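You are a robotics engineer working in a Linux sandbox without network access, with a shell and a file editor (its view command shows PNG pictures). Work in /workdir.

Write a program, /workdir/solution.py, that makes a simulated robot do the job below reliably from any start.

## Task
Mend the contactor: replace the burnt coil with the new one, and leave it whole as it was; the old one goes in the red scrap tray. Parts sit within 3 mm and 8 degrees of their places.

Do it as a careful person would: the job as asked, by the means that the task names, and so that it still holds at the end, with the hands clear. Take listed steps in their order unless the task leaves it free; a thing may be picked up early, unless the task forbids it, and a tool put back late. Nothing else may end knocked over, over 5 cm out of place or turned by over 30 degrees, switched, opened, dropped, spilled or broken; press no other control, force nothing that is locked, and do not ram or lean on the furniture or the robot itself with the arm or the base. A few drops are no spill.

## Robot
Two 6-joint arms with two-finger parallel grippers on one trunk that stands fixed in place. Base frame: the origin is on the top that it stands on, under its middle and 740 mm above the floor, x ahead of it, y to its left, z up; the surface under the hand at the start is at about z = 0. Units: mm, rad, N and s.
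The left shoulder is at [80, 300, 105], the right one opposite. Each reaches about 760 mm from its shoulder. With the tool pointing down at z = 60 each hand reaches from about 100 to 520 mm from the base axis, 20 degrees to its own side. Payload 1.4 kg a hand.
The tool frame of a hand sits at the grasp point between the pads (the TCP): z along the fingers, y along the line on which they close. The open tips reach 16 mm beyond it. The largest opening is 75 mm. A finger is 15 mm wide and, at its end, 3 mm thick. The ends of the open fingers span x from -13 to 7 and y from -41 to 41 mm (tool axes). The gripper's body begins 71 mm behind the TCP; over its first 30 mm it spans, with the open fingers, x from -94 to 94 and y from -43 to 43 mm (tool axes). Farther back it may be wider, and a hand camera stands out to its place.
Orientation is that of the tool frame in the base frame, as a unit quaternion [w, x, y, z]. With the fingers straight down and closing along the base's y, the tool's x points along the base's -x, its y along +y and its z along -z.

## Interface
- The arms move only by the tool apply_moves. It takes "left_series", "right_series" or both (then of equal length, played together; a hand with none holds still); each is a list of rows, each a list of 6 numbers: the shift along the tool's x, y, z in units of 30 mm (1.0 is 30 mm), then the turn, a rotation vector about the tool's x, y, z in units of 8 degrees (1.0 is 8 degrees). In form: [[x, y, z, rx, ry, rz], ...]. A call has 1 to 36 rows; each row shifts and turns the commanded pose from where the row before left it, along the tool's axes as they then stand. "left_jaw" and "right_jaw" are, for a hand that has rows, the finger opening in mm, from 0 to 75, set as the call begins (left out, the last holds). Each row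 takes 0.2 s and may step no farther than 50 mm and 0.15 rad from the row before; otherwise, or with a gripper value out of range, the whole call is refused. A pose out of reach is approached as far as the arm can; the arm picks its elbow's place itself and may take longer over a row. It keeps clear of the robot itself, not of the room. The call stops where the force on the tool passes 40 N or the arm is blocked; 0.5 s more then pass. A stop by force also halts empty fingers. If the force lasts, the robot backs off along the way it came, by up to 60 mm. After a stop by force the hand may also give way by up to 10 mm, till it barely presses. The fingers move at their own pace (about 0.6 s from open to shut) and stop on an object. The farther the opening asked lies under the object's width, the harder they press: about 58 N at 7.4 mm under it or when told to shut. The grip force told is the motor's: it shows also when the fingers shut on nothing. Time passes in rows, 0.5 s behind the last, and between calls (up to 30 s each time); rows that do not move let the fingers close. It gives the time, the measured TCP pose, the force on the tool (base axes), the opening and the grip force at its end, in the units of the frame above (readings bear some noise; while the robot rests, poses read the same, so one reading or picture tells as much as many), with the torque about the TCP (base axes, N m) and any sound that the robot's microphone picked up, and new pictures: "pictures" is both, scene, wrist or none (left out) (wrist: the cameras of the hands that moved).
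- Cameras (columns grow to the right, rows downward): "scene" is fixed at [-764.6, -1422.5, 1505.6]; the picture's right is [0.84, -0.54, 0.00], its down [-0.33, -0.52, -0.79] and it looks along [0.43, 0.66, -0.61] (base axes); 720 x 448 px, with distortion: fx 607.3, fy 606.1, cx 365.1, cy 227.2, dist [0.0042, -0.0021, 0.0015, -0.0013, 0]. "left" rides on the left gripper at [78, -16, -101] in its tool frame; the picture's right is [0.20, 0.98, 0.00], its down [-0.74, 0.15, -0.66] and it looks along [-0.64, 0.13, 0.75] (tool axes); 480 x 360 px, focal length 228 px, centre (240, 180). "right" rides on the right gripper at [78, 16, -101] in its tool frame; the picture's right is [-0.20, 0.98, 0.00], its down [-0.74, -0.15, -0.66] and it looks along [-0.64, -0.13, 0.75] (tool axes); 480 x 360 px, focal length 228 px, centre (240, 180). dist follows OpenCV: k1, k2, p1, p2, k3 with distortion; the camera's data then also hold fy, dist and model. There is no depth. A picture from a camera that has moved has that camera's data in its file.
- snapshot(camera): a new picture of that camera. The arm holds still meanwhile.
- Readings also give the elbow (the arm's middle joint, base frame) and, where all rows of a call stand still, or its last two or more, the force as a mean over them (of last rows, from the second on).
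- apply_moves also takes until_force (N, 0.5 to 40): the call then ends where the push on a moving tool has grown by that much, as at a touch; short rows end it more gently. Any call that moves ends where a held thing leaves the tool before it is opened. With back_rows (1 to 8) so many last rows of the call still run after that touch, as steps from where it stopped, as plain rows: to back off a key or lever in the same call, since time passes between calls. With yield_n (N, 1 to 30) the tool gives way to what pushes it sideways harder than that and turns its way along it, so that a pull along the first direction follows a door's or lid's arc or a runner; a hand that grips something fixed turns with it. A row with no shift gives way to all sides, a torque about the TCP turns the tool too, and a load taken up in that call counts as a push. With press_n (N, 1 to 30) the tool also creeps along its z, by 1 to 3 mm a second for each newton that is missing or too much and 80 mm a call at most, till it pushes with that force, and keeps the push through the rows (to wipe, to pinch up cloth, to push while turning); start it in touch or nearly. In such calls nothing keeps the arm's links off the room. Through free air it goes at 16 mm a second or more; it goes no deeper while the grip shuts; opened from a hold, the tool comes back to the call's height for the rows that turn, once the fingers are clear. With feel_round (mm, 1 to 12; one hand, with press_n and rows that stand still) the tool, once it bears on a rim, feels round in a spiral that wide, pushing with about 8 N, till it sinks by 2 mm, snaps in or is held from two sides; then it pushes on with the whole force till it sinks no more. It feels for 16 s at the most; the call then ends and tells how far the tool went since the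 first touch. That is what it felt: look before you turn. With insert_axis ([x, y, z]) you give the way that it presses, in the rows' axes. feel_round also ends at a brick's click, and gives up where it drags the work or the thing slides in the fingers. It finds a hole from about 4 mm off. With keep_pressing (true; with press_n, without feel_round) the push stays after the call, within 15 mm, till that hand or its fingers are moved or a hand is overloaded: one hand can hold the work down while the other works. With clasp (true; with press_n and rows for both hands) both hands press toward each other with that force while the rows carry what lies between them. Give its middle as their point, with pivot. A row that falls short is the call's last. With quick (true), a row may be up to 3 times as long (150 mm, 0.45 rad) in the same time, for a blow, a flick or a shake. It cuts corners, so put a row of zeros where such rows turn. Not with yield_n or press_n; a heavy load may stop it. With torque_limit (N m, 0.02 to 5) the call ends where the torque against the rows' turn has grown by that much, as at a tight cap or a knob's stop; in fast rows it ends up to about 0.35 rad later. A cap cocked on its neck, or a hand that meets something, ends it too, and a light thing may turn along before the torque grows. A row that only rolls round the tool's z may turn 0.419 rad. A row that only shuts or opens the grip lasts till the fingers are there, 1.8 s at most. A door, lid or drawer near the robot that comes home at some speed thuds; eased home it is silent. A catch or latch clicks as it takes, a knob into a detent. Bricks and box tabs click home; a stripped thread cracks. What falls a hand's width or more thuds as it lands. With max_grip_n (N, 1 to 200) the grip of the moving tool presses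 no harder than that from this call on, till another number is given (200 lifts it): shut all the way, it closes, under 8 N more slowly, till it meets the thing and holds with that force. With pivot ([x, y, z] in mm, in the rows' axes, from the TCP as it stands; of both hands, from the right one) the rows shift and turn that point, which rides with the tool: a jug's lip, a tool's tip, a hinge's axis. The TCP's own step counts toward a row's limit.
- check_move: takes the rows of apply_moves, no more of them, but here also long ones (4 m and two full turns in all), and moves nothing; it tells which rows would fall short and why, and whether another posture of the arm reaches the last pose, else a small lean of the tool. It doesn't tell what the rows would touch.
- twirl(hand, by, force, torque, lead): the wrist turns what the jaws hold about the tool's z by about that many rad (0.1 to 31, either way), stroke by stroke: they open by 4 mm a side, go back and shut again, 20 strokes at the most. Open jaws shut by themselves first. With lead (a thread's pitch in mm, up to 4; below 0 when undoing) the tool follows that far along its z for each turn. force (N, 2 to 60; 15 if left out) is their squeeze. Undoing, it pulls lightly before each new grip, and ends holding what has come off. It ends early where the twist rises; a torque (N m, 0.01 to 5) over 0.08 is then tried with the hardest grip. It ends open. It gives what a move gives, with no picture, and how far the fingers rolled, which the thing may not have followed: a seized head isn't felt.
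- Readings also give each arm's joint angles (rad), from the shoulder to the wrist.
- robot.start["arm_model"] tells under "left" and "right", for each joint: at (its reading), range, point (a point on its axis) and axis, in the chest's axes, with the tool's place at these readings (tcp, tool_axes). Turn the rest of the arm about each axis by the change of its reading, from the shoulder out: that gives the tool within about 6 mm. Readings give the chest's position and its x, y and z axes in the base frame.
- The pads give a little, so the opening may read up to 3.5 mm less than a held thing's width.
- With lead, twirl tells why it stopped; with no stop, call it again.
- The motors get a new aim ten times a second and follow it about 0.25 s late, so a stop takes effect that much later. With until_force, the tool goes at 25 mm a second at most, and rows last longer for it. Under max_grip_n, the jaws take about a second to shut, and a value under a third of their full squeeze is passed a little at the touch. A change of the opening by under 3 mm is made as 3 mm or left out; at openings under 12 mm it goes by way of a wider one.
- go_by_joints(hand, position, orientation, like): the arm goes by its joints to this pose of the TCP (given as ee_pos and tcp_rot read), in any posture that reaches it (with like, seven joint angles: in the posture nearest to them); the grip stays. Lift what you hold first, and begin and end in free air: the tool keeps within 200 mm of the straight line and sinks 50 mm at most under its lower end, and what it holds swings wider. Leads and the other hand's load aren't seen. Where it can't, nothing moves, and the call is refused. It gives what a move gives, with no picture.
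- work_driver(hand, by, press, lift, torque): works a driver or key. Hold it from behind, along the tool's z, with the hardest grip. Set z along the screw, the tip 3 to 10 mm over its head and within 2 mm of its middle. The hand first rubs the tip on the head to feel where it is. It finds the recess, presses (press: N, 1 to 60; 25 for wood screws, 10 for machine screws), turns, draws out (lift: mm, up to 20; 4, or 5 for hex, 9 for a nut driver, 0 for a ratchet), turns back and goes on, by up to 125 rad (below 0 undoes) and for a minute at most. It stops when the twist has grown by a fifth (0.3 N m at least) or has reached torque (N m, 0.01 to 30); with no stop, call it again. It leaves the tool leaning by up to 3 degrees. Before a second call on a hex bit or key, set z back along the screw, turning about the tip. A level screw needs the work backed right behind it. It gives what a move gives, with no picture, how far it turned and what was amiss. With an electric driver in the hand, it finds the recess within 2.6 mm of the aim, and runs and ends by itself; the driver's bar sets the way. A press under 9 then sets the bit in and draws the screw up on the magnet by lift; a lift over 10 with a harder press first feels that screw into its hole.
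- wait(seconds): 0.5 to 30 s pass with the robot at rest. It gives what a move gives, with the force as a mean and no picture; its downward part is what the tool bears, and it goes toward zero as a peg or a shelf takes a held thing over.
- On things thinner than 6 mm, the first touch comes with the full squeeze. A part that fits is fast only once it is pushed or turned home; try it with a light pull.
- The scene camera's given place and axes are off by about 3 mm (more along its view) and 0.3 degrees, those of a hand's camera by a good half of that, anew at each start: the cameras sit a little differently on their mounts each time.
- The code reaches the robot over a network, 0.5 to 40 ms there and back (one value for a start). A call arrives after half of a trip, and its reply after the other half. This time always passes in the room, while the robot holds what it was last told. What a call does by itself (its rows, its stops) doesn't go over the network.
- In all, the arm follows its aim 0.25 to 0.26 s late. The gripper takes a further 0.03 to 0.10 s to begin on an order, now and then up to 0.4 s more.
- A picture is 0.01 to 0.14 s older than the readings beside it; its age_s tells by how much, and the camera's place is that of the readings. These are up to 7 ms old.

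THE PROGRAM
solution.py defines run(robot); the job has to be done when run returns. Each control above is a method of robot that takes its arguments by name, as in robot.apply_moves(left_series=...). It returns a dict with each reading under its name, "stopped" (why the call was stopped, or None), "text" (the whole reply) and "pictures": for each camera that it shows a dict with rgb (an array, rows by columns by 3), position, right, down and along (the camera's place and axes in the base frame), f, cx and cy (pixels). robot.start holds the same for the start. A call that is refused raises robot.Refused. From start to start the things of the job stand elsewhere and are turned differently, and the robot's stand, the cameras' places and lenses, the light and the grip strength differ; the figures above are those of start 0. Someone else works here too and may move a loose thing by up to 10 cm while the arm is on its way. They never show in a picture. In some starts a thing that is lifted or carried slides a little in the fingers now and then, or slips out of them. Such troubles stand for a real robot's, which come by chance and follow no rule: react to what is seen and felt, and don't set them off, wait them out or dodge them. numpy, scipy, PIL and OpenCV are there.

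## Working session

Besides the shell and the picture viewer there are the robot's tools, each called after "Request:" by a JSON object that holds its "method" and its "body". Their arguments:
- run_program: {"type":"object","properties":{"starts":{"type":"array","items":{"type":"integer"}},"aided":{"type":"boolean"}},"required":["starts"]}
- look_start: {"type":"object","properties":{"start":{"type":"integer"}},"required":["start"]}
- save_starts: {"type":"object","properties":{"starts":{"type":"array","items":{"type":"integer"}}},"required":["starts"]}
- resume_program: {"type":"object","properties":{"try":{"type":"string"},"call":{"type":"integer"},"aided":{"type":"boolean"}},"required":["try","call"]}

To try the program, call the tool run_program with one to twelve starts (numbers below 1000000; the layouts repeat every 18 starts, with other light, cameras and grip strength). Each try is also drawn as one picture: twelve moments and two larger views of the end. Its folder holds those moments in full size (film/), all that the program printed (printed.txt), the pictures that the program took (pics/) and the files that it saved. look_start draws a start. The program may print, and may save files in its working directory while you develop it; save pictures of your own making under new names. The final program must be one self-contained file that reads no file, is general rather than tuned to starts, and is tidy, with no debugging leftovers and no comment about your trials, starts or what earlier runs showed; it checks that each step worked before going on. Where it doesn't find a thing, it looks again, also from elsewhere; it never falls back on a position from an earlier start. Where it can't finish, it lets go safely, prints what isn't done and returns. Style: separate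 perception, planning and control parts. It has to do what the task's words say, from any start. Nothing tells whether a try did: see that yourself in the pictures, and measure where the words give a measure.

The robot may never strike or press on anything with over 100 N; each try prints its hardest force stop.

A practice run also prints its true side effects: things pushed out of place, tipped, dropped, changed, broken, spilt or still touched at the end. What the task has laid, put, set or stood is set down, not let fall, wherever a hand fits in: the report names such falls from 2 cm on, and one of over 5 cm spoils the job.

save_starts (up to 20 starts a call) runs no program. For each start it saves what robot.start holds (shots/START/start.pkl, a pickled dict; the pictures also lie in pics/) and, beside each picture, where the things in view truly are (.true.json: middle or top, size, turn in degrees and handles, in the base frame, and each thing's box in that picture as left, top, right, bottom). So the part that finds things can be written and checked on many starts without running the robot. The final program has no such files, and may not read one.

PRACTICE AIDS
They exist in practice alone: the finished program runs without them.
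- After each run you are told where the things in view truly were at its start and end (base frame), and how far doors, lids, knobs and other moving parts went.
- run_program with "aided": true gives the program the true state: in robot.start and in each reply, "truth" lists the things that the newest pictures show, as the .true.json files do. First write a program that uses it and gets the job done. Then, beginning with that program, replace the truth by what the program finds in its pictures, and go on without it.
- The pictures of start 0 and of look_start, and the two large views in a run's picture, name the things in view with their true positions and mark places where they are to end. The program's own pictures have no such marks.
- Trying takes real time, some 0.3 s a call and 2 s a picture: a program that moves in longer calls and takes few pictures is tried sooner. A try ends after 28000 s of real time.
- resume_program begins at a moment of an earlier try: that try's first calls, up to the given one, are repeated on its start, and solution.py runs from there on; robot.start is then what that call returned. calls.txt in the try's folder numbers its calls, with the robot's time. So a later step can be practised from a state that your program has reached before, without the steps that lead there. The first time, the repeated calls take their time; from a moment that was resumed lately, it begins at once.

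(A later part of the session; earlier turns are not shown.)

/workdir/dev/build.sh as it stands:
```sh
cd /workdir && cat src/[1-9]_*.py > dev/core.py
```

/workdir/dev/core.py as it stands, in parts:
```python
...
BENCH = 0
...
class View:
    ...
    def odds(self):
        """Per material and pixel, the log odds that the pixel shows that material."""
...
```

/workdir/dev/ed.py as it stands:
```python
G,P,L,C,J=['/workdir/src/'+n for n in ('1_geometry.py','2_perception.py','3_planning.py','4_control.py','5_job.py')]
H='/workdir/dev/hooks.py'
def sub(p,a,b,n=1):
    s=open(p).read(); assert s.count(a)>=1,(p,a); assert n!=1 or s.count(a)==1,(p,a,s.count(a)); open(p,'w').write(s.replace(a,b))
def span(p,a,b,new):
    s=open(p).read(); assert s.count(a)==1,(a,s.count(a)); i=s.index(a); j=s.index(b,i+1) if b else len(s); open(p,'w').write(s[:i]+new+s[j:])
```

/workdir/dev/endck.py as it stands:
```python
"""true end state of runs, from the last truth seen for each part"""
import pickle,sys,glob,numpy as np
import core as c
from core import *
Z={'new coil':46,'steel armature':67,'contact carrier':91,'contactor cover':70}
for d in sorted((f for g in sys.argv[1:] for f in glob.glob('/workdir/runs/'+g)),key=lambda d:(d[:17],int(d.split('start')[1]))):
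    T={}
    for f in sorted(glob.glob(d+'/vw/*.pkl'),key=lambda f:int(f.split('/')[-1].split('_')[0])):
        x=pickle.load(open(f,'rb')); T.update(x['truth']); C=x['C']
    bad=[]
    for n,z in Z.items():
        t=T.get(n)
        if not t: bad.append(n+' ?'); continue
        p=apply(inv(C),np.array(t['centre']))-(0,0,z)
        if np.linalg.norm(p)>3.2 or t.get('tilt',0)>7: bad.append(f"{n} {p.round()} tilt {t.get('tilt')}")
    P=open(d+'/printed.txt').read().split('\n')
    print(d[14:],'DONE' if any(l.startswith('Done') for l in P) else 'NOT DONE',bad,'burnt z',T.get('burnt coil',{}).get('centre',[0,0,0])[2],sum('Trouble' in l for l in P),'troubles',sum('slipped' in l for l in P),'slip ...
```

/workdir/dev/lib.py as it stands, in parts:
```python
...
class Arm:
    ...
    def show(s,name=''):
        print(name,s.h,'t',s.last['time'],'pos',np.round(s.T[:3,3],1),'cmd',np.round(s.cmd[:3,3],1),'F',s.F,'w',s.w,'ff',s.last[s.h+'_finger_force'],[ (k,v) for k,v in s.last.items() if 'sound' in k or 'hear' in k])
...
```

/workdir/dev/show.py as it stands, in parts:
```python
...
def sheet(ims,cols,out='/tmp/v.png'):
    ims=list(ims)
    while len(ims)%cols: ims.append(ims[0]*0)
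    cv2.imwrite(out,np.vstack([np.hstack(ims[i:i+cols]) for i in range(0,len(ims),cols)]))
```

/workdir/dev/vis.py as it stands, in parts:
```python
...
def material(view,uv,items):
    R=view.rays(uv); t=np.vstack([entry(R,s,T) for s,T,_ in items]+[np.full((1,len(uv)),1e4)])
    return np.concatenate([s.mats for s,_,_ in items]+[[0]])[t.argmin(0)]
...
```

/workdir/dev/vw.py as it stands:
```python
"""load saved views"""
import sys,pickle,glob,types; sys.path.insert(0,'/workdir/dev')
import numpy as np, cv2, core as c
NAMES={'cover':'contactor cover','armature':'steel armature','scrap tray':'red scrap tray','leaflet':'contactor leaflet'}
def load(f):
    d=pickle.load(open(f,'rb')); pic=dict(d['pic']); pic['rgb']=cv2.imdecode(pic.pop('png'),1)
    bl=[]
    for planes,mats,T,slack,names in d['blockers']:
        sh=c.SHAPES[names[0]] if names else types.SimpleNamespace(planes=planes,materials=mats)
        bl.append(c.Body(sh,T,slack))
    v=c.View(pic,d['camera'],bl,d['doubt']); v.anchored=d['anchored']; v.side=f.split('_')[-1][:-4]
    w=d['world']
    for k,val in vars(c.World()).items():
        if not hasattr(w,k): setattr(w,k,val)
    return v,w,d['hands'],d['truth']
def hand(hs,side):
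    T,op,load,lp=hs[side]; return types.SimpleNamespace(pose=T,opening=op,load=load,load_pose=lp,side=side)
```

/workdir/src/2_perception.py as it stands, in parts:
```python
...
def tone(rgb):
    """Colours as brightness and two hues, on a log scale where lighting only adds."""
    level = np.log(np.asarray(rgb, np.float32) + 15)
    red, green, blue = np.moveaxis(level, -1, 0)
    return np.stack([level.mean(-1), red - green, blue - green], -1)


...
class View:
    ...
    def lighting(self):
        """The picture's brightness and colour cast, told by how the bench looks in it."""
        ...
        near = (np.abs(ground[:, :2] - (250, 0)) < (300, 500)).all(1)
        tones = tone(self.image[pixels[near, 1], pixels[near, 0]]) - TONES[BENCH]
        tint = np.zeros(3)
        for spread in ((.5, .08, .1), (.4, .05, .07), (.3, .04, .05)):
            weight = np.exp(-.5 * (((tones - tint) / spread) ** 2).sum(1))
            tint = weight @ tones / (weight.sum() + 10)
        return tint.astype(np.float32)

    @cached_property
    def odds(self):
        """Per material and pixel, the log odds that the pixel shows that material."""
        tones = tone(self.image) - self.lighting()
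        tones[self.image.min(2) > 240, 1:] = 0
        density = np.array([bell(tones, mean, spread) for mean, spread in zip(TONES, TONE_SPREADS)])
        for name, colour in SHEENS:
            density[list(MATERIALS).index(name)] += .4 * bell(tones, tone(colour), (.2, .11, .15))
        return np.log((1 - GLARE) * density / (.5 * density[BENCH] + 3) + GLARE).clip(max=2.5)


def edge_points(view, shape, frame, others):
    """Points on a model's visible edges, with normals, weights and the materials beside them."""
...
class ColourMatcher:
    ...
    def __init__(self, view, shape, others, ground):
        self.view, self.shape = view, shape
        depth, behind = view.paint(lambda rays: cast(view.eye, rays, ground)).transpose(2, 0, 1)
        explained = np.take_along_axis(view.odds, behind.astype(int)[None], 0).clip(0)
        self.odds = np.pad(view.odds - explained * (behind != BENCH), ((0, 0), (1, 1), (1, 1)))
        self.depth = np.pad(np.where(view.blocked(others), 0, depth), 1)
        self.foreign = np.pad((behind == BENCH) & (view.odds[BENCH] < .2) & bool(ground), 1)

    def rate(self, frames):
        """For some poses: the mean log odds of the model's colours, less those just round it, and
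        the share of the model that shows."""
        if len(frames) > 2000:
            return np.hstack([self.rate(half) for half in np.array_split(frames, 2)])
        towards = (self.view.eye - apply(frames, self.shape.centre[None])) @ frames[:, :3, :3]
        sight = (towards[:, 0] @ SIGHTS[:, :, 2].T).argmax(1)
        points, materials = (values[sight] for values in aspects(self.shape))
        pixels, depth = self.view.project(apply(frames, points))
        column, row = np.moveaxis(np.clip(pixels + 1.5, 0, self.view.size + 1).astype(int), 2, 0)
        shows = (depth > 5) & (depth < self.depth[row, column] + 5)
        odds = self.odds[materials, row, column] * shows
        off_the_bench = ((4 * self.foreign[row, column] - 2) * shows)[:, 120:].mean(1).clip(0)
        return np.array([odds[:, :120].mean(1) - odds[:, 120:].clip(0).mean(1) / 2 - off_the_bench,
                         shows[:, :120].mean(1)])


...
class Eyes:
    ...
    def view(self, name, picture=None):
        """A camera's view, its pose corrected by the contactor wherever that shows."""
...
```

View /tmp/v.png

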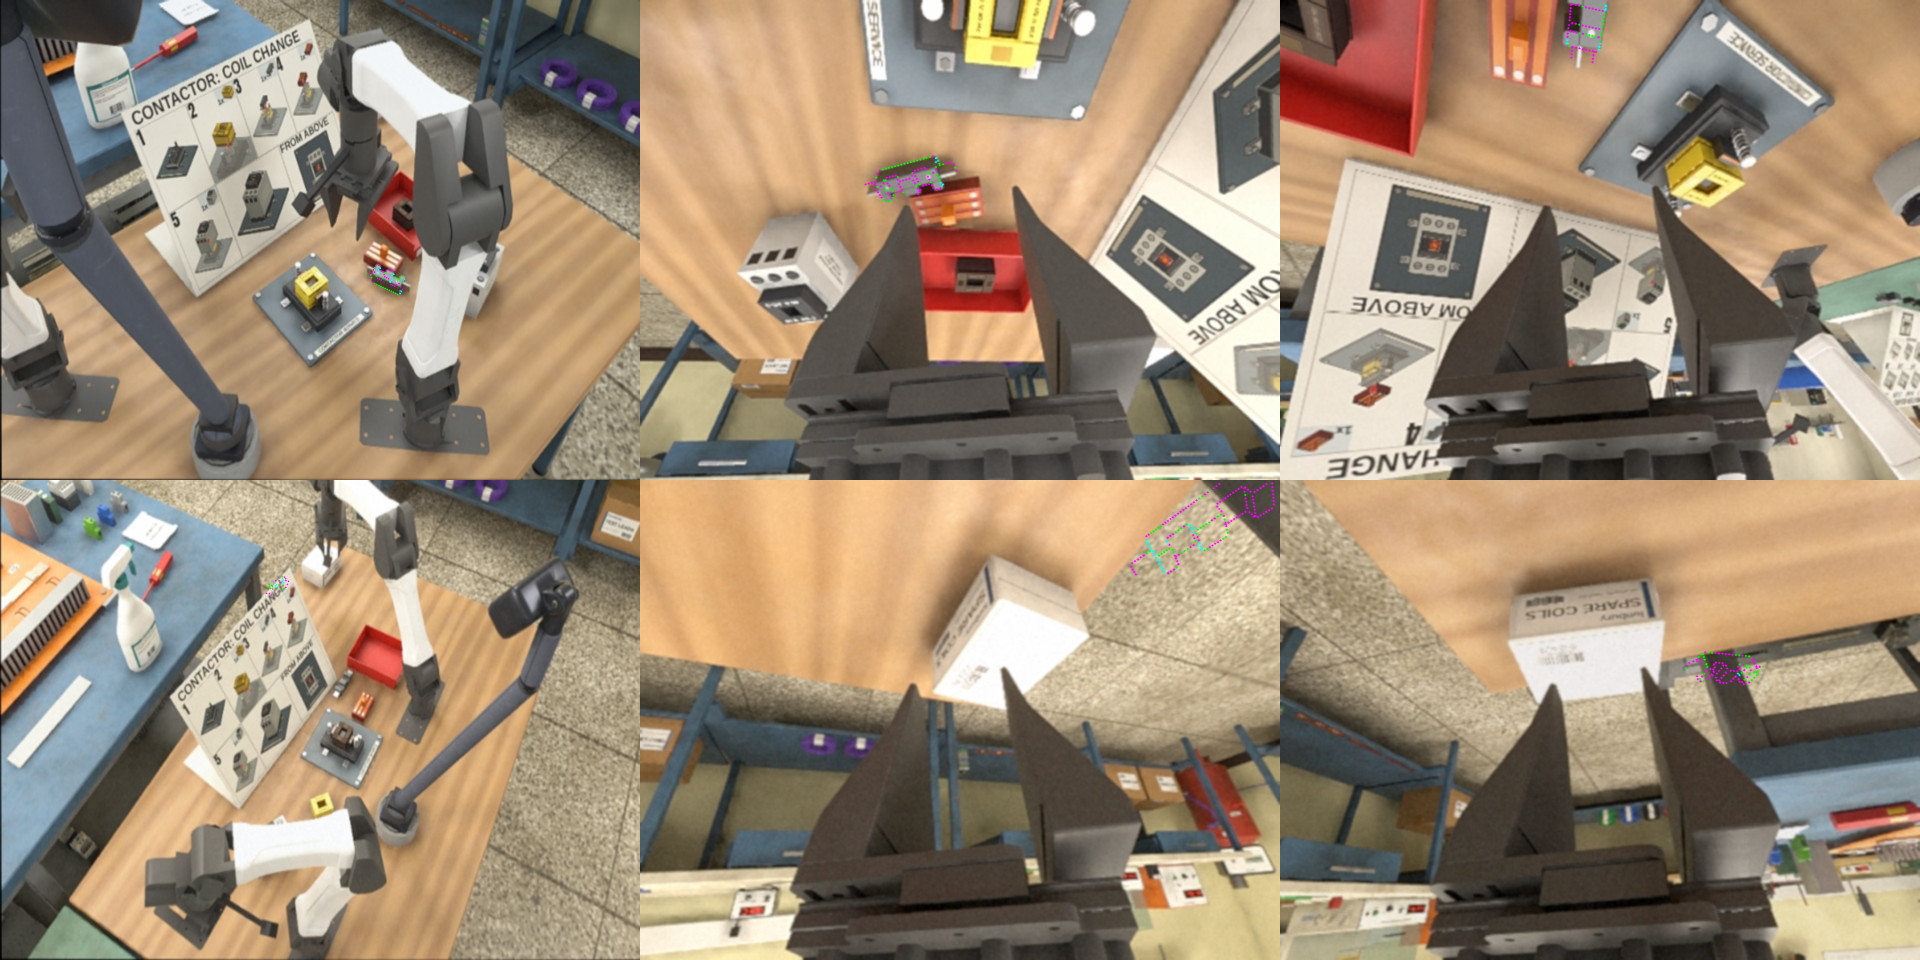

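```bash
cd /workdir/dev; cat > t.py <<'E'
from ed import *
sub(P,"(4 * self.foreign[row, column] - 2)","(5 * self.foreign[row, column] - 1.5)")
E
python t.py; sh build.sh; export OMP_NUM_THREADS=1 OPENBLAS_NUM_THREADS=1; python huntck.py '026_start3*' 026_start26 > /tmp/a.txt & python huntck.py '027_start6[2569]' 027_start70 > /tmp/b.txt; wait; cat /tmp/a.txt /tmp/b.txt; echo '{"seed":3,"count":2,"p":[0.2,0.2,0.2,0.2,0.2]}' > drops.json
```

```text
026_start26 35 cover True m5.6 q0.54 err 2 tilt 180/180  | 36s
026_start30 35 cover True m4.0 q0.44 err 204 tilt 2/142 CARTON | 31s
026_start31 89 armature True m5.6 q0.57 err 1 tilt 180/180  | 13s
026_start31 148 armature True m5.9 q0.62 err 1 tilt 180/180  | 9s
026_start34 114 burnt coil True m5.2 q0.53 err 4 tilt 0/0  | 18s
026_start34 158 burnt coil True m5.3 q0.53 err 2 tilt 180/0  | 19s
026_start34 182 burnt coil True m5.3 q0.52 err 4 tilt 0/0  | 20s
026_start36 63 contact carrier True m6.5 q0.72 err 3 tilt 1/0  | 15s
026_start36 221 contact carrier True m6.3 q0.69 err 1 tilt 0/0  | 16s
027_start62 169 armature True m5.4 q0.54 err 4 tilt 180/174  | 15s
027_start62 196 armature True m4.7 q0.42 err 1 tilt 174/90  | 15s
027_start65 5 new coil True m5.2 q0.55 err 3 tilt 0/0  | 4s
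027_start65 118 burnt coil True m5.6 q0.64 err 1 tilt 1/0  | 16s
027_start65 176 new coil True m3.5 q0.49 err 1 tilt 0/0  | 24s
027_start66 89 armature True m3.6 q0.44 err 3 tilt 180/180  | 14s
027_start66 114 armature True m4.8 q0.46 err 3 tilt 180/180  | 15s
027_start66 162 armature True m4.3 q0.37 err 377 tilt 90/180 CARTON | 19s
027_start69 105 burnt coil True m4.7 q0.46 err 5 tilt 93/90  | 17s
027_start69 131 new coil True m5.5 q0.55 err 3 tilt 169/169  | 22s
027_start70 63 contact carrier True m6.1 q0.66 err 5 tilt 124/124  | 17s
027_start70 400 cover True m5.8 q0.60 err 5 tilt 179/180  | 22s
```

```bash
cd /workdir/dev; cat > t.py <<'E'
import vw,cv2,numpy as np,glob,show
from core import *
ims=[]
for run,ns in (('027_start66',(165,168,169)),('027_start65',(179,182,183,184)),):
    for n in ns:
        for f in glob.glob(f'/workdir/runs/{run}/vw/{n:03d}_*.pkl'):
            v=vw.load(f)[0]; im=v.image[...,::-1].astype('uint8').copy(); o=v.odds[BENCH]; im[o<.2]=im[o<.2]//2+np.uint8((127,0,0)); ims.append(cv2.resize(im,(600,450)))
show.sheet(ims,3)
E
python t.py
```

```text
(no output)
```

View /tmp/v.png

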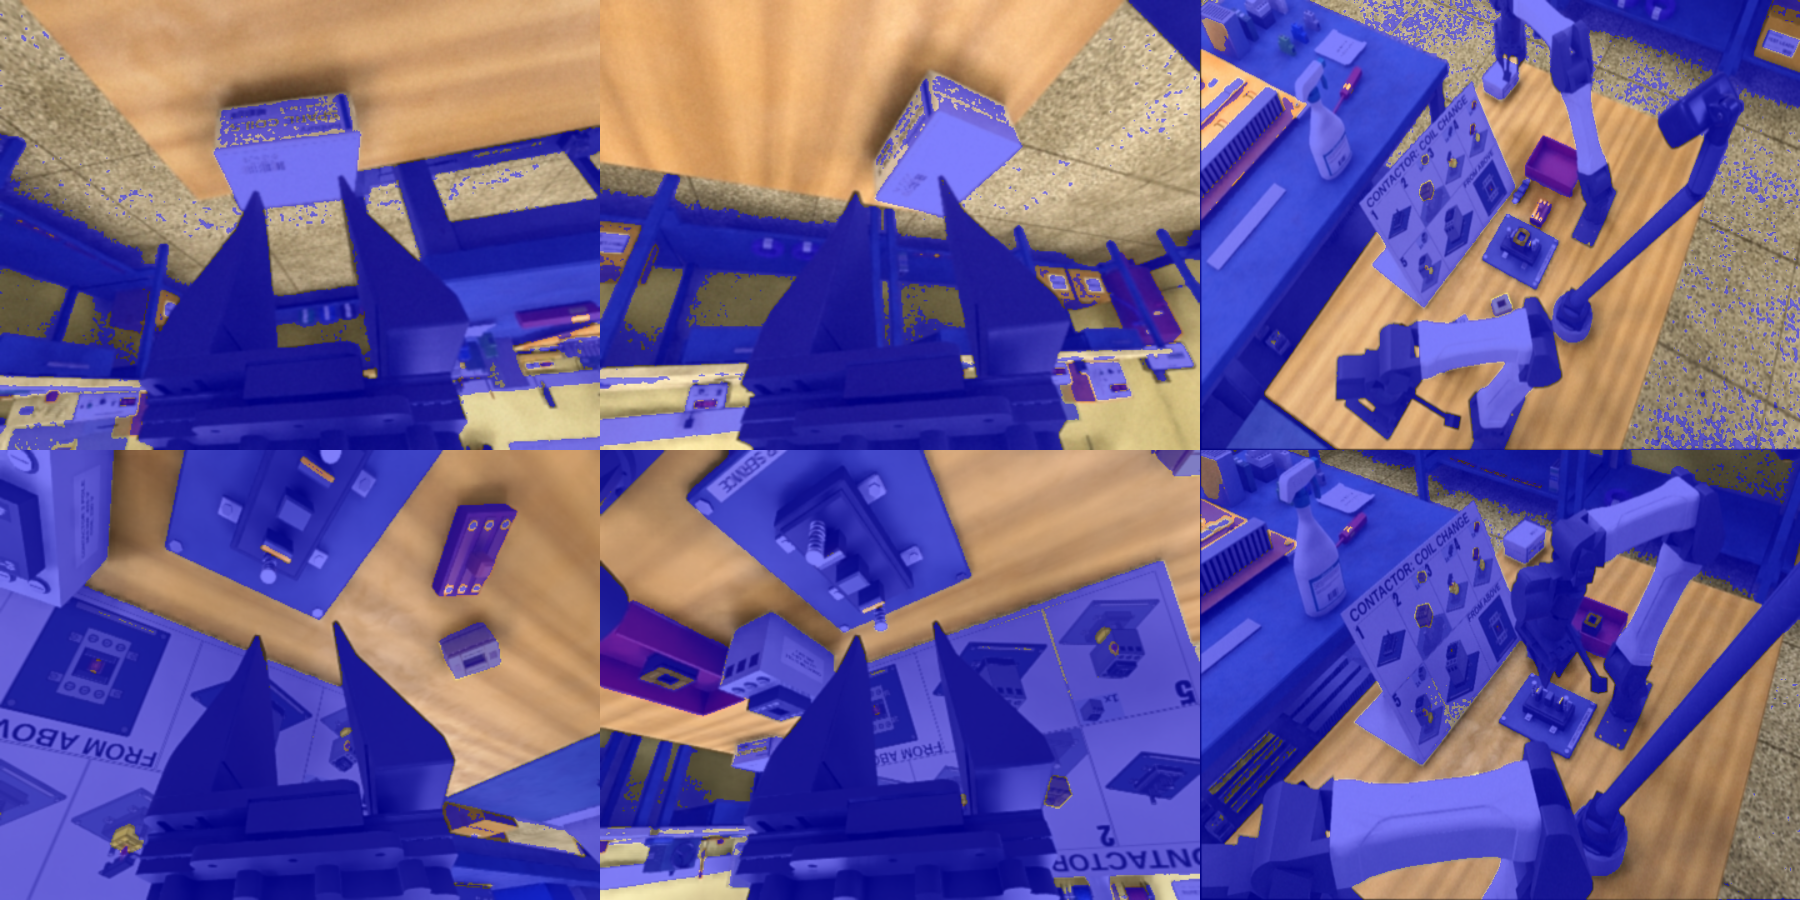

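```bash
cd /workdir/dev; cat > t.py <<'E'
from ed import *
sub(P,"(5 * self.foreign[row, column] - 1.5)","(4 * self.foreign[row, column] - 2)")
sub(P,"(view.odds[BENCH] < .2)","(view.tones[..., 1] < .16)")
sub(P,'''    @cached_property
    def odds(self):
        """Per material and pixel, the log odds that the pixel shows that material."""
        tones = tone(self.image) - self.lighting()
        tones[self.image.min(2) > 240, 1:] = 0
''','''    @cached_property
    def tones(self):
        """The picture's tones as under a standard light. Glare has no hue."""
        tones = tone(self.image) - self.lighting()
        tones[self.image.min(2) > 240, 1:] = 0
        return tones

    @cached_property
    def odds(self):
        """Per material and pixel, the log odds that the pixel shows that material."""
        tones = self.tones
''')
E
python t.py; sh build.sh; export OMP_NUM_THREADS=1 OPENBLAS_NUM_THREADS=1; python huntck.py '026_start3[01]' 026_start26 > /tmp/a.txt & python huntck.py '027_start6[56]' 027_start70 > /tmp/b.txt; wait; cat /tmp/a.txt /tmp/b.txt
```

```text
026_start26 35 cover True m5.6 q0.54 err 2 tilt 180/180  | 36s
026_start30 35 cover True m4.1 q0.45 err 201 tilt 14/142 CARTON | 32s
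026_start31 89 armature True m5.6 q0.57 err 1 tilt 180/180  | 13s
026_start31 148 armature True m5.9 q0.62 err 1 tilt 180/180  | 9s
027_start65 5 new coil True m5.2 q0.55 err 3 tilt 0/0  | 4s
027_start65 118 burnt coil True m5.6 q0.64 err 1 tilt 1/0  | 16s
027_start65 176 new coil True m3.9 q0.48 err 1 tilt 0/0  | 23s
027_start66 89 armature True m3.5 q0.43 err 7 tilt 180/180  | 14s
027_start66 114 armature True m4.7 q0.46 err 3 tilt 180/180  | 14s
027_start66 162 armature False m3.2 q0.46 err ? CARTON | 16s
027_start70 63 contact carrier True m6.1 q0.66 err 5 tilt 124/124  | 17s
027_start70 400 cover True m5.8 q0.60 err 5 tilt 179/180  | 22s
```

Request:
{"method": "run_program", "body": {"starts": [72,73,74,75,76,78,80,81,83,84,86,87], "aided": true}}

```text
start 72: the program ran to its end; ended at 699 s after 321 calls; force stops 0; side effects: none; picture: runs/028_start72/film.png
truly, at the start (base frame, mm): new coil middle [80.0, 145.0, 15.0], turned 36.0 degrees; contactor cover middle [300.0, 50.0, 70.0], turned -90.0 degrees; red scrap tray top [320.0, -220.0, 3.0], turned -90.0 degrees; red scrap tray middle [320.0, -220.0, 20.0], turned -90.0 degrees; contactor leaflet middle [512.0, -45.0, 133.0], turned -89.0 degrees; parts box middle [620.0, -420.0, 25.0], turned -96.0 degrees
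truly, at the end (base frame, mm): contact carrier middle [300.0, 50.0, 91.0], turned -90.0 degrees; contactor cover middle [300.0, 50.0, 70.0], turned -90.0 degrees; burnt coil middle [319.0, -221.0, 18.0], turned 0.0 degrees; red scrap tray top [320.0, -220.0, 3.0], turned -90.0 degrees; red scrap tray middle [320.0, -220.0, 20.0], turned -90.0 degrees
Trouble: the armature slipped out of the fingers.
Trouble: the contact carrier slipped out of the fingers.
Done: the new coil is in, the contactor is whole, the burnt coil is in the scrap tray.
calls 321 time 699 cpu 254

start 73: the program ran to its end; ended at 722 s after 332 calls; force stops 0; side effects: none; picture: runs/028_start73/film.png
truly, at the start (base frame, mm): new coil middle [299.0, 238.0, 15.0], turned -8.0 degrees; contactor cover middle [300.0, 50.0, 70.0], turned -90.0 degrees; red scrap tray top [320.0, -220.0, 3.0], turned -90.0 degrees; red scrap tray middle [320.0, -220.0, 20.0], turned -90.0 degrees; contactor leaflet middle [544.0, 97.0, 133.0], turned -91.0 degrees; parts box middle [620.0, -420.0, 25.0], turned -96.0 degrees
truly, at the end (base frame, mm): contact carrier middle [301.0, 50.0, 91.0], turned -90.0 degrees; contactor cover middle [300.0, 50.0, 70.0], turned -90.0 degrees; burnt coil middle [321.0, -220.0, 18.0], turned -1.0 degrees; red scrap tray top [320.0, -220.0, 3.0], turned -90.0 degrees; red scrap tray middle [320.0, -220.0, 20.0], turned -90.0 degrees; parts box middle [620.0, -420.0, 25.0], turned -96.0 degrees
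Trouble: the armature slipped out of the fingers.
Trouble: the armature does not show where it should.
Done: the new coil is in, the contactor is whole, the burnt coil is in the scrap tray.
calls 332 time 722 cpu 251

start 74: the program ran to its end; ended at 577 s after 276 calls; force stops 0; side effects: none; picture: runs/028_start74/film.png
truly, at the start (base frame, mm): new coil middle [165.0, 163.0, 15.0], turned 65.0 degrees; contactor cover middle [350.0, 100.0, 70.0], turned -90.0 degrees; red scrap tray top [370.0, -170.0, 3.0], turned -90.0 degrees; red scrap tray middle [370.0, -170.0, 20.0], turned -90.0 degrees; contactor leaflet middle [580.0, 220.0, 133.0], turned -96.0 degrees; parts box middle [670.0, -370.0, 25.0], turned -96.0 degrees
truly, at the end (base frame, mm): contact carrier middle [350.0, 100.0, 91.0], turned -90.0 degrees; contactor cover middle [350.0, 100.0, 70.0], turned -90.0 degrees; burnt coil middle [367.0, -170.0, 18.0], turned -1.0 degrees; red scrap tray top [370.0, -170.0, 3.0], turned -90.0 degrees; red scrap tray middle [370.0, -170.0, 20.0], turned -90.0 degrees; contactor leaflet middle [580.0, 220.0, 133.0], turned -96.0 degrees
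Trouble: the scrap tray has been moved.
Trouble: the scrap tray has been moved.
Done: the new coil is in, the contactor is whole, the burnt coil is in the scrap tray.
calls 276 time 577 cpu 201

start 75: the program ran to its end; ended at 666 s after 293 calls; force stops 0; side effects: none; picture: runs/028_start75/film.png
truly, at the start (base frame, mm): new coil middle [231.0, 180.0, 15.0], turned -43.0 degrees; contact carrier middle [300.0, 50.0, 91.0], turned -90.0 degrees; contactor cover middle [300.0, 50.0, 70.0], turned -90.0 degrees; red scrap tray top [320.0, -220.0, 3.0], turned -90.0 degrees; red scrap tray middle [320.0, -220.0, 20.0], turned -90.0 degrees; parts box middle [620.0, -420.0, 25.0], turned -96.0 degrees; contactor leaflet middle [535.0, -32.0, 133.0], turned -86.0 degrees
truly, at the end (base frame, mm): contact carrier middle [299.0, 50.0, 91.0], turned -90.0 degrees; contactor cover middle [300.0, 50.0, 70.0], turned -90.0 degrees; burnt coil middle [322.0, -220.0, 18.0], turned 0.0 degrees; red scrap tray top [320.0, -220.0, 3.0], turned -90.0 degrees; red scrap tray middle [320.0, -220.0, 20.0], turned -90.0 degrees; parts box middle [620.0, -420.0, 25.0], turned -96.0 degrees
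Trouble: the cover slipped out of the fingers.
Trouble: the armature does not show where it should.
Done: the new coil is in, the contactor is whole, the burnt coil is in the scrap tray.
calls 293 time 666 cpu 250

start 76: the program ran to its end; ended at 4397 s after 2286 calls; force stops 0; side effects: none; picture: runs/028_start76/film.png
truly, at the start (base frame, mm): new coil middle [272.0, 71.0, 15.0], turned 152.0 degrees; contactor cover middle [250.0, -100.0, 70.0], turned -90.0 degrees; red scrap tray top [270.0, -370.0, 3.0], turned -90.0 degrees; red scrap tray middle [270.0, -370.0, 20.0], turned -90.0 degrees; contactor leaflet middle [497.0, -126.0, 133.0], turned -89.0 degrees; parts box middle [570.0, -570.0, 25.0], turned -96.0 degrees
truly, at the end (base frame, mm): new coil middle [250.0, -100.0, 46.0], turned -91.0 degrees; steel armature middle [249.0, -101.0, 67.0], turned 88.0 degrees; contact carrier middle [248.0, -101.0, 91.0], turned -93.0 degrees; contactor cover middle [183.0, 94.0, 29.0], turned -19.0 degrees; burnt coil middle [271.0, -371.0, 18.0], turned 178.0 degrees; red scrap tray top [270.0, -370.0, 3.0], turned -90.0 degrees; red scrap tray middle [270.0, -370.0, 20.0], turned -90.0 degrees; contactor leaflet middle [497.0, -126.0, 133.0], turned -89.0 degrees; parts box middle [570.0, -570.0, 25.0], turned -96.0 degrees
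Trouble: the armature slipped out of the fingers.
Trouble: the new coil slipped out of the fingers.
Trouble: the new coil slipped out of the fingers.
Trouble: the new coil slipped out of the fingers.
Trouble: the new coil slipped out of the fingers.
Trouble: the new coil slipped out of the fingers.
Trouble: the armature slipped out of the fingers.
Trouble: the contact carrier does not show where it should.
Trouble: the armature does not show where it should.
Trouble: the cover slipped out of the fingers.
Trouble: the seat of the cover does not show.
Trouble: the seat of the cover does not show.
Trouble: the seat of the cover does not show.
Trouble: the seat of the cover does not show.
Trouble: the seat of the cover does not show.
Not done: cover to the contactor
calls 2286 time 4397 cpu 1324

start 78: the program ran to its end; ended at 744 s after 348 calls; force stops 0; side effects: none; picture: runs/028_start78/film.png
truly, at the start (base frame, mm): new coil middle [230.0, 217.0, 15.0], turned -135.0 degrees; contact carrier middle [300.0, 50.0, 91.0], turned -90.0 degrees; contactor cover middle [300.0, 50.0, 70.0], turned -90.0 degrees; red scrap tray middle [320.0, -220.0, 20.0], turned -90.0 degrees; parts box middle [620.0, -420.0, 25.0], turned -96.0 degrees; contactor leaflet middle [543.0, 8.0, 133.0], turned -84.0 degrees
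truly, at the end (base frame, mm): contact carrier middle [299.0, 50.0, 91.0], turned -90.0 degrees; contactor cover middle [300.0, 50.0, 70.0], turned -90.0 degrees; burnt coil middle [323.0, -221.0, 18.0], turned 0.0 degrees; red scrap tray top [320.0, -220.0, 3.0], turned -90.0 degrees; red scrap tray middle [320.0, -220.0, 20.0], turned -90.0 degrees; parts box middle [620.0, -420.0, 25.0], turned -96.0 degrees
Trouble: the new coil slipped out of the fingers.
Trouble: the contact carrier slipped out of the fingers.
Done: the new coil is in, the contactor is whole, the burnt coil is in the scrap tray.
calls 348 time 744 cpu 274

start 80: the program ran to its end; ended at 798 s after 369 calls; force stops 0; side effects: ct scrap was pushed out of place; picture: runs/028_start80/film.png
truly, at the start (base frame, mm): new coil middle [114.0, -54.0, 15.0], turned 103.0 degrees; contactor cover middle [247.0, -106.0, 70.0], turned -45.0 degrees; red scrap tray top [453.0, -283.0, 3.0], turned -45.0 degrees; red scrap tray middle [453.0, -283.0, 20.0], turned -45.0 degrees; spray bottle middle [552.0, 339.0, 255.0], turned 135.0 degrees; duct cover middle [438.0, 580.0, 123.0], turned 135.0 degrees; contactor leaflet middle [467.0, 36.0, 133.0], turned -43.0 degrees; spray bottle trigger middle [577.0, 313.0, 345.0], turned to -0.0 degrees (shut 0.0, open 20.0); parts box middle [806.0, -212.0, 25.0], turned -51.0 degrees
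truly, at the end (base frame, mm): 
truly, parts that move: spray bottle trigger turns from 0 (shut) to 20 (open) degrees: -0 at the start, -0 to -0 on the way, -0 at the end
Trouble: the cover slipped out of the fingers.
Trouble: the burnt coil slipped out of the fingers.
Done: the new coil is in, the contactor is whole, the burnt coil is in the scrap tray.
calls 369 time 798 cpu 315

start 81: the program ran to its end; ended at 557 s after 267 calls; force stops 0; side effects: none; picture: runs/028_start81/film.png
truly, at the start (base frame, mm): new coil middle [295.0, 204.0, 15.0], turned -98.0 degrees; contact carrier middle [300.0, 50.0, 91.0], turned -90.0 degrees; contactor cover middle [300.0, 50.0, 70.0], turned -90.0 degrees; red scrap tray middle [320.0, -220.0, 20.0], turned -90.0 degrees; contactor leaflet middle [543.0, 134.0, 133.0], turned -97.0 degrees; parts box middle [620.0, -420.0, 25.0], turned -96.0 degrees
truly, at the end (base frame, mm): contact carrier middle [300.0, 51.0, 91.0], turned -90.0 degrees; contactor cover middle [300.0, 50.0, 70.0], turned -90.0 degrees; burnt coil middle [319.0, -221.0, 18.0], turned 0.0 degrees; red scrap tray top [320.0, -220.0, 3.0], turned -90.0 degrees; red scrap tray middle [320.0, -220.0, 20.0], turned -90.0 degrees; contactor leaflet middle [543.0, 134.0, 133.0], turned -97.0 degrees; parts box middle [620.0, -420.0, 25.0], turned -96.0 degrees
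Done: the new coil is in, the contactor is whole, the burnt coil is in the scrap tray.
calls 267 time 557 cpu 184

start 83: the program ran to its end; ended at 803 s after 359 calls; force stops 0; side effects: none; picture: runs/028_start83/film.png
truly, at the start (base frame, mm): new coil middle [302.0, 33.0, 15.0], turned 118.0 degrees; contactor cover middle [200.0, -200.0, 70.0], turned -90.0 degrees; red scrap tray top [220.0, -470.0, 3.0], turned -90.0 degrees; contactor leaflet middle [455.0, -173.0, 133.0], turned -91.0 degrees; red scrap tray middle [220.0, -470.0, 20.0], turned -90.0 degrees; parts box middle [520.0, -670.0, 25.0], turned -96.0 degrees; duct cover middle [820.0, 150.0, 123.0], turned 90.0 degrees
truly, at the end (base frame, mm): new coil middle [201.0, -200.0, 46.0], turned 90.0 degrees; contactor cover middle [200.0, -200.0, 70.0], turned -90.0 degrees; burnt coil middle [222.0, -475.0, 22.0], turned 177.0 degrees; red scrap tray top [220.0, -475.0, 3.0], turned -92.0 degrees; red scrap tray middle [220.0, -475.0, 20.0], turned -92.0 degrees; contactor leaflet middle [455.0, -173.0, 133.0], turned -91.0 degrees; parts box middle [520.0, -670.0, 25.0], turned -96.0 degrees
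Trouble: the cover did not come to rest on the bench.
Trouble: the burnt coil slipped out of the fingers.
Trouble: the burnt coil slipped out of the fingers.
Trouble: the armature slipped out of the fingers.
Done: the new coil is in, the contactor is whole, the burnt coil is in the scrap tray.
calls 359 time 803 cpu 354

start 84: the program ran to its end; ended at 954 s after 429 calls; force stops 0; side effects: none; picture: runs/028_start84/film.png
truly, at the start (base frame, mm): new coil middle [173.0, 59.0, 15.0], turned 49.0 degrees; contactor cover middle [200.0, -100.0, 70.0], turned -90.0 degrees; red scrap tray top [220.0, -370.0, 3.0], turned -90.0 degrees; red scrap tray middle [220.0, -370.0, 20.0], turned -90.0 degrees; contactor leaflet middle [419.0, -66.0, 133.0], turned -98.0 degrees; parts box middle [520.0, -570.0, 25.0], turned -96.0 degrees; duct cover middle [820.0, 250.0, 123.0], turned 90.0 degrees
truly, at the end (base frame, mm): steel armature middle [200.0, -100.0, 67.0], turned -90.0 degrees; contact carrier middle [199.0, -99.0, 91.0], turned 90.0 degrees; contactor cover middle [200.0, -100.0, 70.0], turned -90.0 degrees; burnt coil middle [220.0, -374.0, 18.0], turned -177.0 degrees; red scrap tray top [220.0, -376.0, 3.0], turned -89.0 degrees; red scrap tray middle [220.0, -376.0, 20.0], turned -89.0 degrees; parts box middle [520.0, -570.0, 25.0], turned -96.0 degrees; contactor leaflet middle [419.0, -66.0, 133.0], turned -98.0 degrees
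Trouble: the armature slipped out of the fingers.
Trouble: the contact carrier slipped out of the fingers.
Done: the new coil is in, the contactor is whole, the burnt coil is in the scrap tray.
calls 429 time 954 cpu 333

start 86: the program ran to its end; ended at 910 s after 436 calls; force stops 0; side effects: none; picture: runs/028_start86/film.png
truly, at the start (base frame, mm): new coil middle [55.0, -72.0, 15.0], turned 133.0 degrees; contact carrier middle [283.0, -71.0, 91.0], turned -45.0 degrees; contactor cover middle [283.0, -71.0, 70.0], turned -45.0 degrees; red scrap tray top [488.0, -247.0, 3.0], turned -45.0 degrees; red scrap tray middle [488.0, -247.0, 20.0], turned -45.0 degrees; contactor leaflet middle [468.0, 84.0, 133.0], turned -44.0 degrees; duct cover middle [474.0, 615.0, 123.0], turned 135.0 degrees
truly, at the end (base frame, mm): new coil middle [284.0, -71.0, 46.0], turned 135.0 degrees; steel armature middle [283.0, -71.0, 67.0], turned -45.0 degrees; contact carrier middle [283.0, -70.0, 91.0], turned -45.0 degrees; contactor cover middle [283.0, -71.0, 70.0], turned 135.0 degrees; burnt coil middle [504.0, -267.0, 18.0], turned -124.0 degrees; red scrap tray top [519.0, -276.0, 3.0], turned -24.0 degrees; red scrap tray middle [519.0, -276.0, 20.0], turned -24.0 degrees; contactor leaflet middle [468.0, 84.0, 133.0], turned -44.0 degrees
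truly, parts that move: spray bottle trigger turns from 0 (shut) to 20 (open) degrees: -0 at the start, -0 to -0 on the way, -0 at the end
Trouble: the contact carrier slipped out of the fingers.
Trouble: the cover slipped out of the fingers.
Done: the new coil is in, the contactor is whole, the burnt coil is in the scrap tray.
calls 436 time 910 cpu 340

start 87: the program ran to its end; ended at 845 s after 377 calls; force stops 0; side effects: none; picture: runs/028_start87/film.png
truly, at the start (base frame, mm): new coil middle [134.0, -40.0, 15.0], turned 139.0 degrees; contact carrier middle [200.0, -200.0, 91.0], turned -90.0 degrees; contactor cover middle [200.0, -200.0, 70.0], turned -90.0 degrees; red scrap tray top [220.0, -470.0, 3.0], turned -90.0 degrees; contactor leaflet middle [432.0, -140.0, 133.0], turned -94.0 degrees; red scrap tray middle [220.0, -470.0, 20.0], turned -90.0 degrees; parts box middle [520.0, -670.0, 25.0], turned -96.0 degrees; duct cover middle [820.0, 150.0, 123.0], turned 90.0 degrees
truly, at the end (base frame, mm): new coil middle [200.0, -201.0, 46.0], turned 90.0 degrees; steel armature middle [200.0, -200.0, 67.0], turned -90.0 degrees; contact carrier middle [200.0, -200.0, 91.0], turned -90.0 degrees; contactor cover middle [200.0, -200.0, 70.0], turned -90.0 degrees; burnt coil middle [218.0, -473.0, 18.0], turned -151.0 degrees; red scrap tray top [220.0, -470.0, 3.0], turned -90.0 degrees; red scrap tray middle [220.0, -470.0, 20.0], turned -90.0 degrees; contactor leaflet middle [432.0, -140.0, 133.0], turned -94.0 degrees; parts box middle [520.0, -670.0, 25.0], turned -96.0 degrees
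Trouble: the contact carrier slipped out of the fingers.
Trouble: the scrap tray has been moved.
Trouble: the new coil slipped out of the fingers.
Trouble: the contact carrier slipped out of the fingers.
Trouble: the contact carrier slipped out of the fingers.
Done: the new coil is in, the contactor is whole, the burnt coil is in the scrap tray.
calls 377 time 845 cpu 335
```

```bash
cd /workdir/dev; export OMP_NUM_THREADS=1 OPENBLAS_NUM_THREADS=1; python endck.py '028*'; for s in 74 87; do grep -h "locate scrap\|TROUBLE\|INJECT" ../runs/028_start$s/log.txt | sed -E 's/ +/ /g' | cut -c1-190; echo; done
```

```text
028_start72 DONE [] burnt z 18.0 2 troubles 2 slips
028_start73 DONE [] burnt z 18.0 2 troubles 1 slips
028_start74 DONE [] burnt z 18.0 2 troubles 0 slips
028_start75 DONE [] burnt z 18.0 2 troubles 1 slips
028_start76 NOT DONE ['contactor cover [-3.  6. 98.] tilt 2'] burnt z 18.0 15 troubles 8 slips
028_start78 DONE [] burnt z 18.0 2 troubles 2 slips
028_start80 DONE ['new coil [-57. 131. -31.] tilt 0', 'steel armature [ 85. 208. -55.] tilt 0', 'contact carrier [  42. -176.  -71.] tilt 0', 'contactor cover [-127. -191.  -26.] tilt 0'] burnt z 81.0 2 troubles 2 slips
028_start81 DONE [] burnt z 18.0 0 troubles 0 slips
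028_start83 DONE [] burnt z 22.0 4 troubles 3 slips
028_start84 DONE [] burnt z 18.0 2 troubles 2 slips
028_start86 DONE [] burnt z 18.0 2 troubles 2 slips
028_start87 DONE [] burnt z 18.0 5 troubles 4 slips
[ 5 t 11.6] locate scrap tray standing r419 merit 5.3 score 1.58 q 0.72 n 181 [ 359.13 -173.16 -21.82] yaw 2.6 tilt 4.0 up [-0.06 -0.04 1. ] ERR [-11.5 -3.8 -21.9] yaw 2.4 3.5s
[112 t 250.7] locate scrap tray standing r25 merit 4.4 score 1.03 q 0.65 n 185 [ 374.37 -178.11 5.2 ] yaw -89.2 tilt 0.9 up [0.01 0.01 1. ] ERR [ 0.3 -18.2 5.2] yaw 0.3 1.7s
[112 t 250.7] locate scrap tray standing r159 merit 5.2 score 1.11 q 0.78 n 220 [ 374.71 -206.22 5.68] yaw 90.8 tilt 0.8 up [-0.01 -0. 1. ] ERR [ 0.6 -46.3 5.7] yaw 0.3 1.8s
[112 t 250.7] TROUBLE Trouble('the scrap tray has been moved')
[118 t 268.5] locate scrap tray standing r25 merit 5.7 score 1.02 q 0.91 n 165 [ 374.74 -158.07 -8.26] yaw 0.2 tilt 1.5 up [-0.03 -0.01 1. ] ERR [ 1.6 1.8 -8.3] yaw -0.3 0.8s
[118 t 268.5] locate scrap tray standing r159 merit 5.6 score 1.05 q 0.90 n 166 [ 374.6 -158.1 -8.22] yaw 0.2 tilt 1.5 up [-0.02 -0.01 1. ] ERR [ 1.4 1.7 -8.2] yaw -0.3 0.9s
[118 t 268.5] TROUBLE Trouble('the scrap tray has been moved')
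[124 t 280.0] locate scrap tray standing r25 merit 5.1 score 1.07 q 0.76 n 224 [ 374.37 -158.74 -7.89] yaw 0.9 tilt 2.7 up [-0.04 -0.01 1. ] ERR [ 1.6 1.2 -7.9] yaw 0.4 1.0s
[124 t 280.0] locate scrap tray standing r159 merit 5.1 score 1.07 q 0.76 n 224 [ 374.37 -158.74 -7.89] yaw 0.9 tilt 2.7 up [-0.04 -0.01 1. ] ERR [ 1.6 1.2 -7.9] yaw 0.4 1.4s

[ 5 t 12.4] locate scrap tray standing r419 merit 3.6 score 1.56 q 0.47 n 78 [ 238.41 -456.66 -3.13] yaw -90.3 tilt 0.2 up [-0. -0. 1.] ERR [12.3 13.5 -3.1] yaw -0.7 3.0s
[ 53 t 132.4] INJECT drop contact carrier [257.61 24.38 56.46] yaw 45.4 tilt 0.3
[ 55 t 135.5] TROUBLE Trouble('the contact carrier slipped out of the fingers')
[106 t 250.2] locate scrap tray standing r25 merit 5.8 score 1.25 q 0.90 n 170 [ 210.69 -470.02 -0.95] yaw -0.3 tilt 0.5 up [-0.01 0. 1. ] ERR [-9.1 0. -1. ] yaw -0.0 1.0s
[106 t 250.2] locate scrap tray standing r159 merit 5.7 score 1.25 q 0.89 n 160 [ 216.12 -470.05 -0.98] yaw -0.3 tilt 0.5 up [-0.01 0. 1. ] ERR [-3.7 0. -1. ] yaw -0.0 1.3s
[106 t 250.2] TROUBLE Trouble('the scrap tray has been moved')
[112 t 272.3] locate scrap tray standing r25 merit 5.5 score 1.07 q 0.81 n 284 [ 220.72 -469.65 0.1 ] yaw -0.2 tilt 0.5 up [ 0.01 -0.01 1. ] ERR [0.7 0.6 0.1] yaw 0.1 1.8s
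[112 t 272.3] locate scrap tray standing r159 merit 5.4 score 1.07 q 0.81 n 283 [ 220.71 -469.64 0.1 ] yaw -0.2 tilt 0.4 up [ 0. -0.01 1. ] ERR [0.7 0.6 0.1] yaw 0.1 1.8s
[136 t 324.1] INJECT drop new coil [163.45 -65.67 65.94] yaw 40.8 tilt 0.5
[138 t 327.2] TROUBLE Trouble('the new coil slipped out of the fingers')
[226 t 528.0] TROUBLE Trouble('the contact carrier slipped out of the fingers')
[285 t 666.3] TROUBLE Trouble('the contact carrier slipped out of the fingers')
```

```bash
cd /workdir/dev; cat tr.py; python tr.py 028_start80 'red scrap tray'; python tr.py 028_start86 'red scrap tray'; for s in 80 86; do grep -h "TROUBLE\|INJECT\|> bring" ../runs/028_start$s/log.txt | sed -E 's/ +/ /g' | cut -c1-150; echo; done
```

```text
"""tr.py run name: the true poses of a thing over a run"""
import pickle,glob,sys
last=None
for f in sorted(glob.glob(f'/workdir/runs/{sys.argv[1]}/vw/*.pkl'),key=lambda f:int(f.split('/')[-1].split('_')[0])):
    n=int(f.split('/')[-1].split('_')[0])
    if len(sys.argv)>3 and not int(sys.argv[3])<=n<=int(sys.argv[4]): continue
    for k,t in pickle.load(open(f,'rb'))['truth'].items():
        s=(t['centre'],t.get('yaw'),t.get('tilt'))
        if sys.argv[2] in k and s!=last: print(n,*s,end=' | '); last=s
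print()
0 [453.0, -283.0, 20.0] -45.0 0 | 41 [499.0, -325.0, 20.0] -38.0 0 | 
0 [488.0, -247.0, 20.0] -45.0 0 | 311 [519.0, -276.0, 20.0] -24.0 0 | 
[ 5 t 13.8] > bring cover bench
[ 34 t 91.0] INJECT drop cover [ 311.91 -172.29 139.21] yaw 25.0 tilt 0.4
[ 36 t 94.0] TROUBLE Trouble('the cover slipped out of the fingers')
[ 45 t 106.7] > bring cover bench
[ 77 t 194.8] > bring cover bench
[104 t 253.7] > bring contact carrier bench
[131 t 307.5] > bring armature bench
[154 t 349.8] > bring burnt coil scrap tray
[169 t 380.1] INJECT drop burnt coil [ 269.11 -105.25 97.26] yaw 42.5 tilt 0.0
[171 t 383.2] TROUBLE Trouble('the burnt coil slipped out of the fingers')
[183 t 405.8] > bring burnt coil scrap tray
[211 t 495.0] > bring new coil contactor
[237 t 549.2] > bring armature contactor
[267 t 598.4] > bring contact carrier contactor
[298 t 652.8] > bring cover contactor
[324 t 705.4] > bring cover contactor

[ 5 t 14.8] > bring cover bench
[ 42 t 108.0] > bring contact carrier bench
[ 67 t 156.7] > bring armature bench
[ 92 t 201.0] > bring burnt coil scrap tray
[121 t 257.5] > bring new coil contactor
[154 t 313.8] > bring new coil contactor
[185 t 372.3] > bring armature contactor
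[215 t 421.9] > bring contact carrier contactor
[229 t 449.9] INJECT drop contact carrier [197.62 43.97 29.14] yaw 59.7 tilt 0.2
[231 t 453.2] TROUBLE Trouble('the contact carrier slipped out of the fingers')
[248 t 504.5] > bring contact carrier contactor
[287 t 574.8] > bring cover contactor
[304 t 609.9] INJECT drop cover [ 342.34 -156.7 115.43] yaw 39.1 tilt 1.0
[306 t 613.2] TROUBLE Trouble('the cover slipped out of the fingers')
[315 t 624.7] > bring cover bench
[349 t 726.7] > bring cover bench
[384 t 817.6] > bring cover contactor
```

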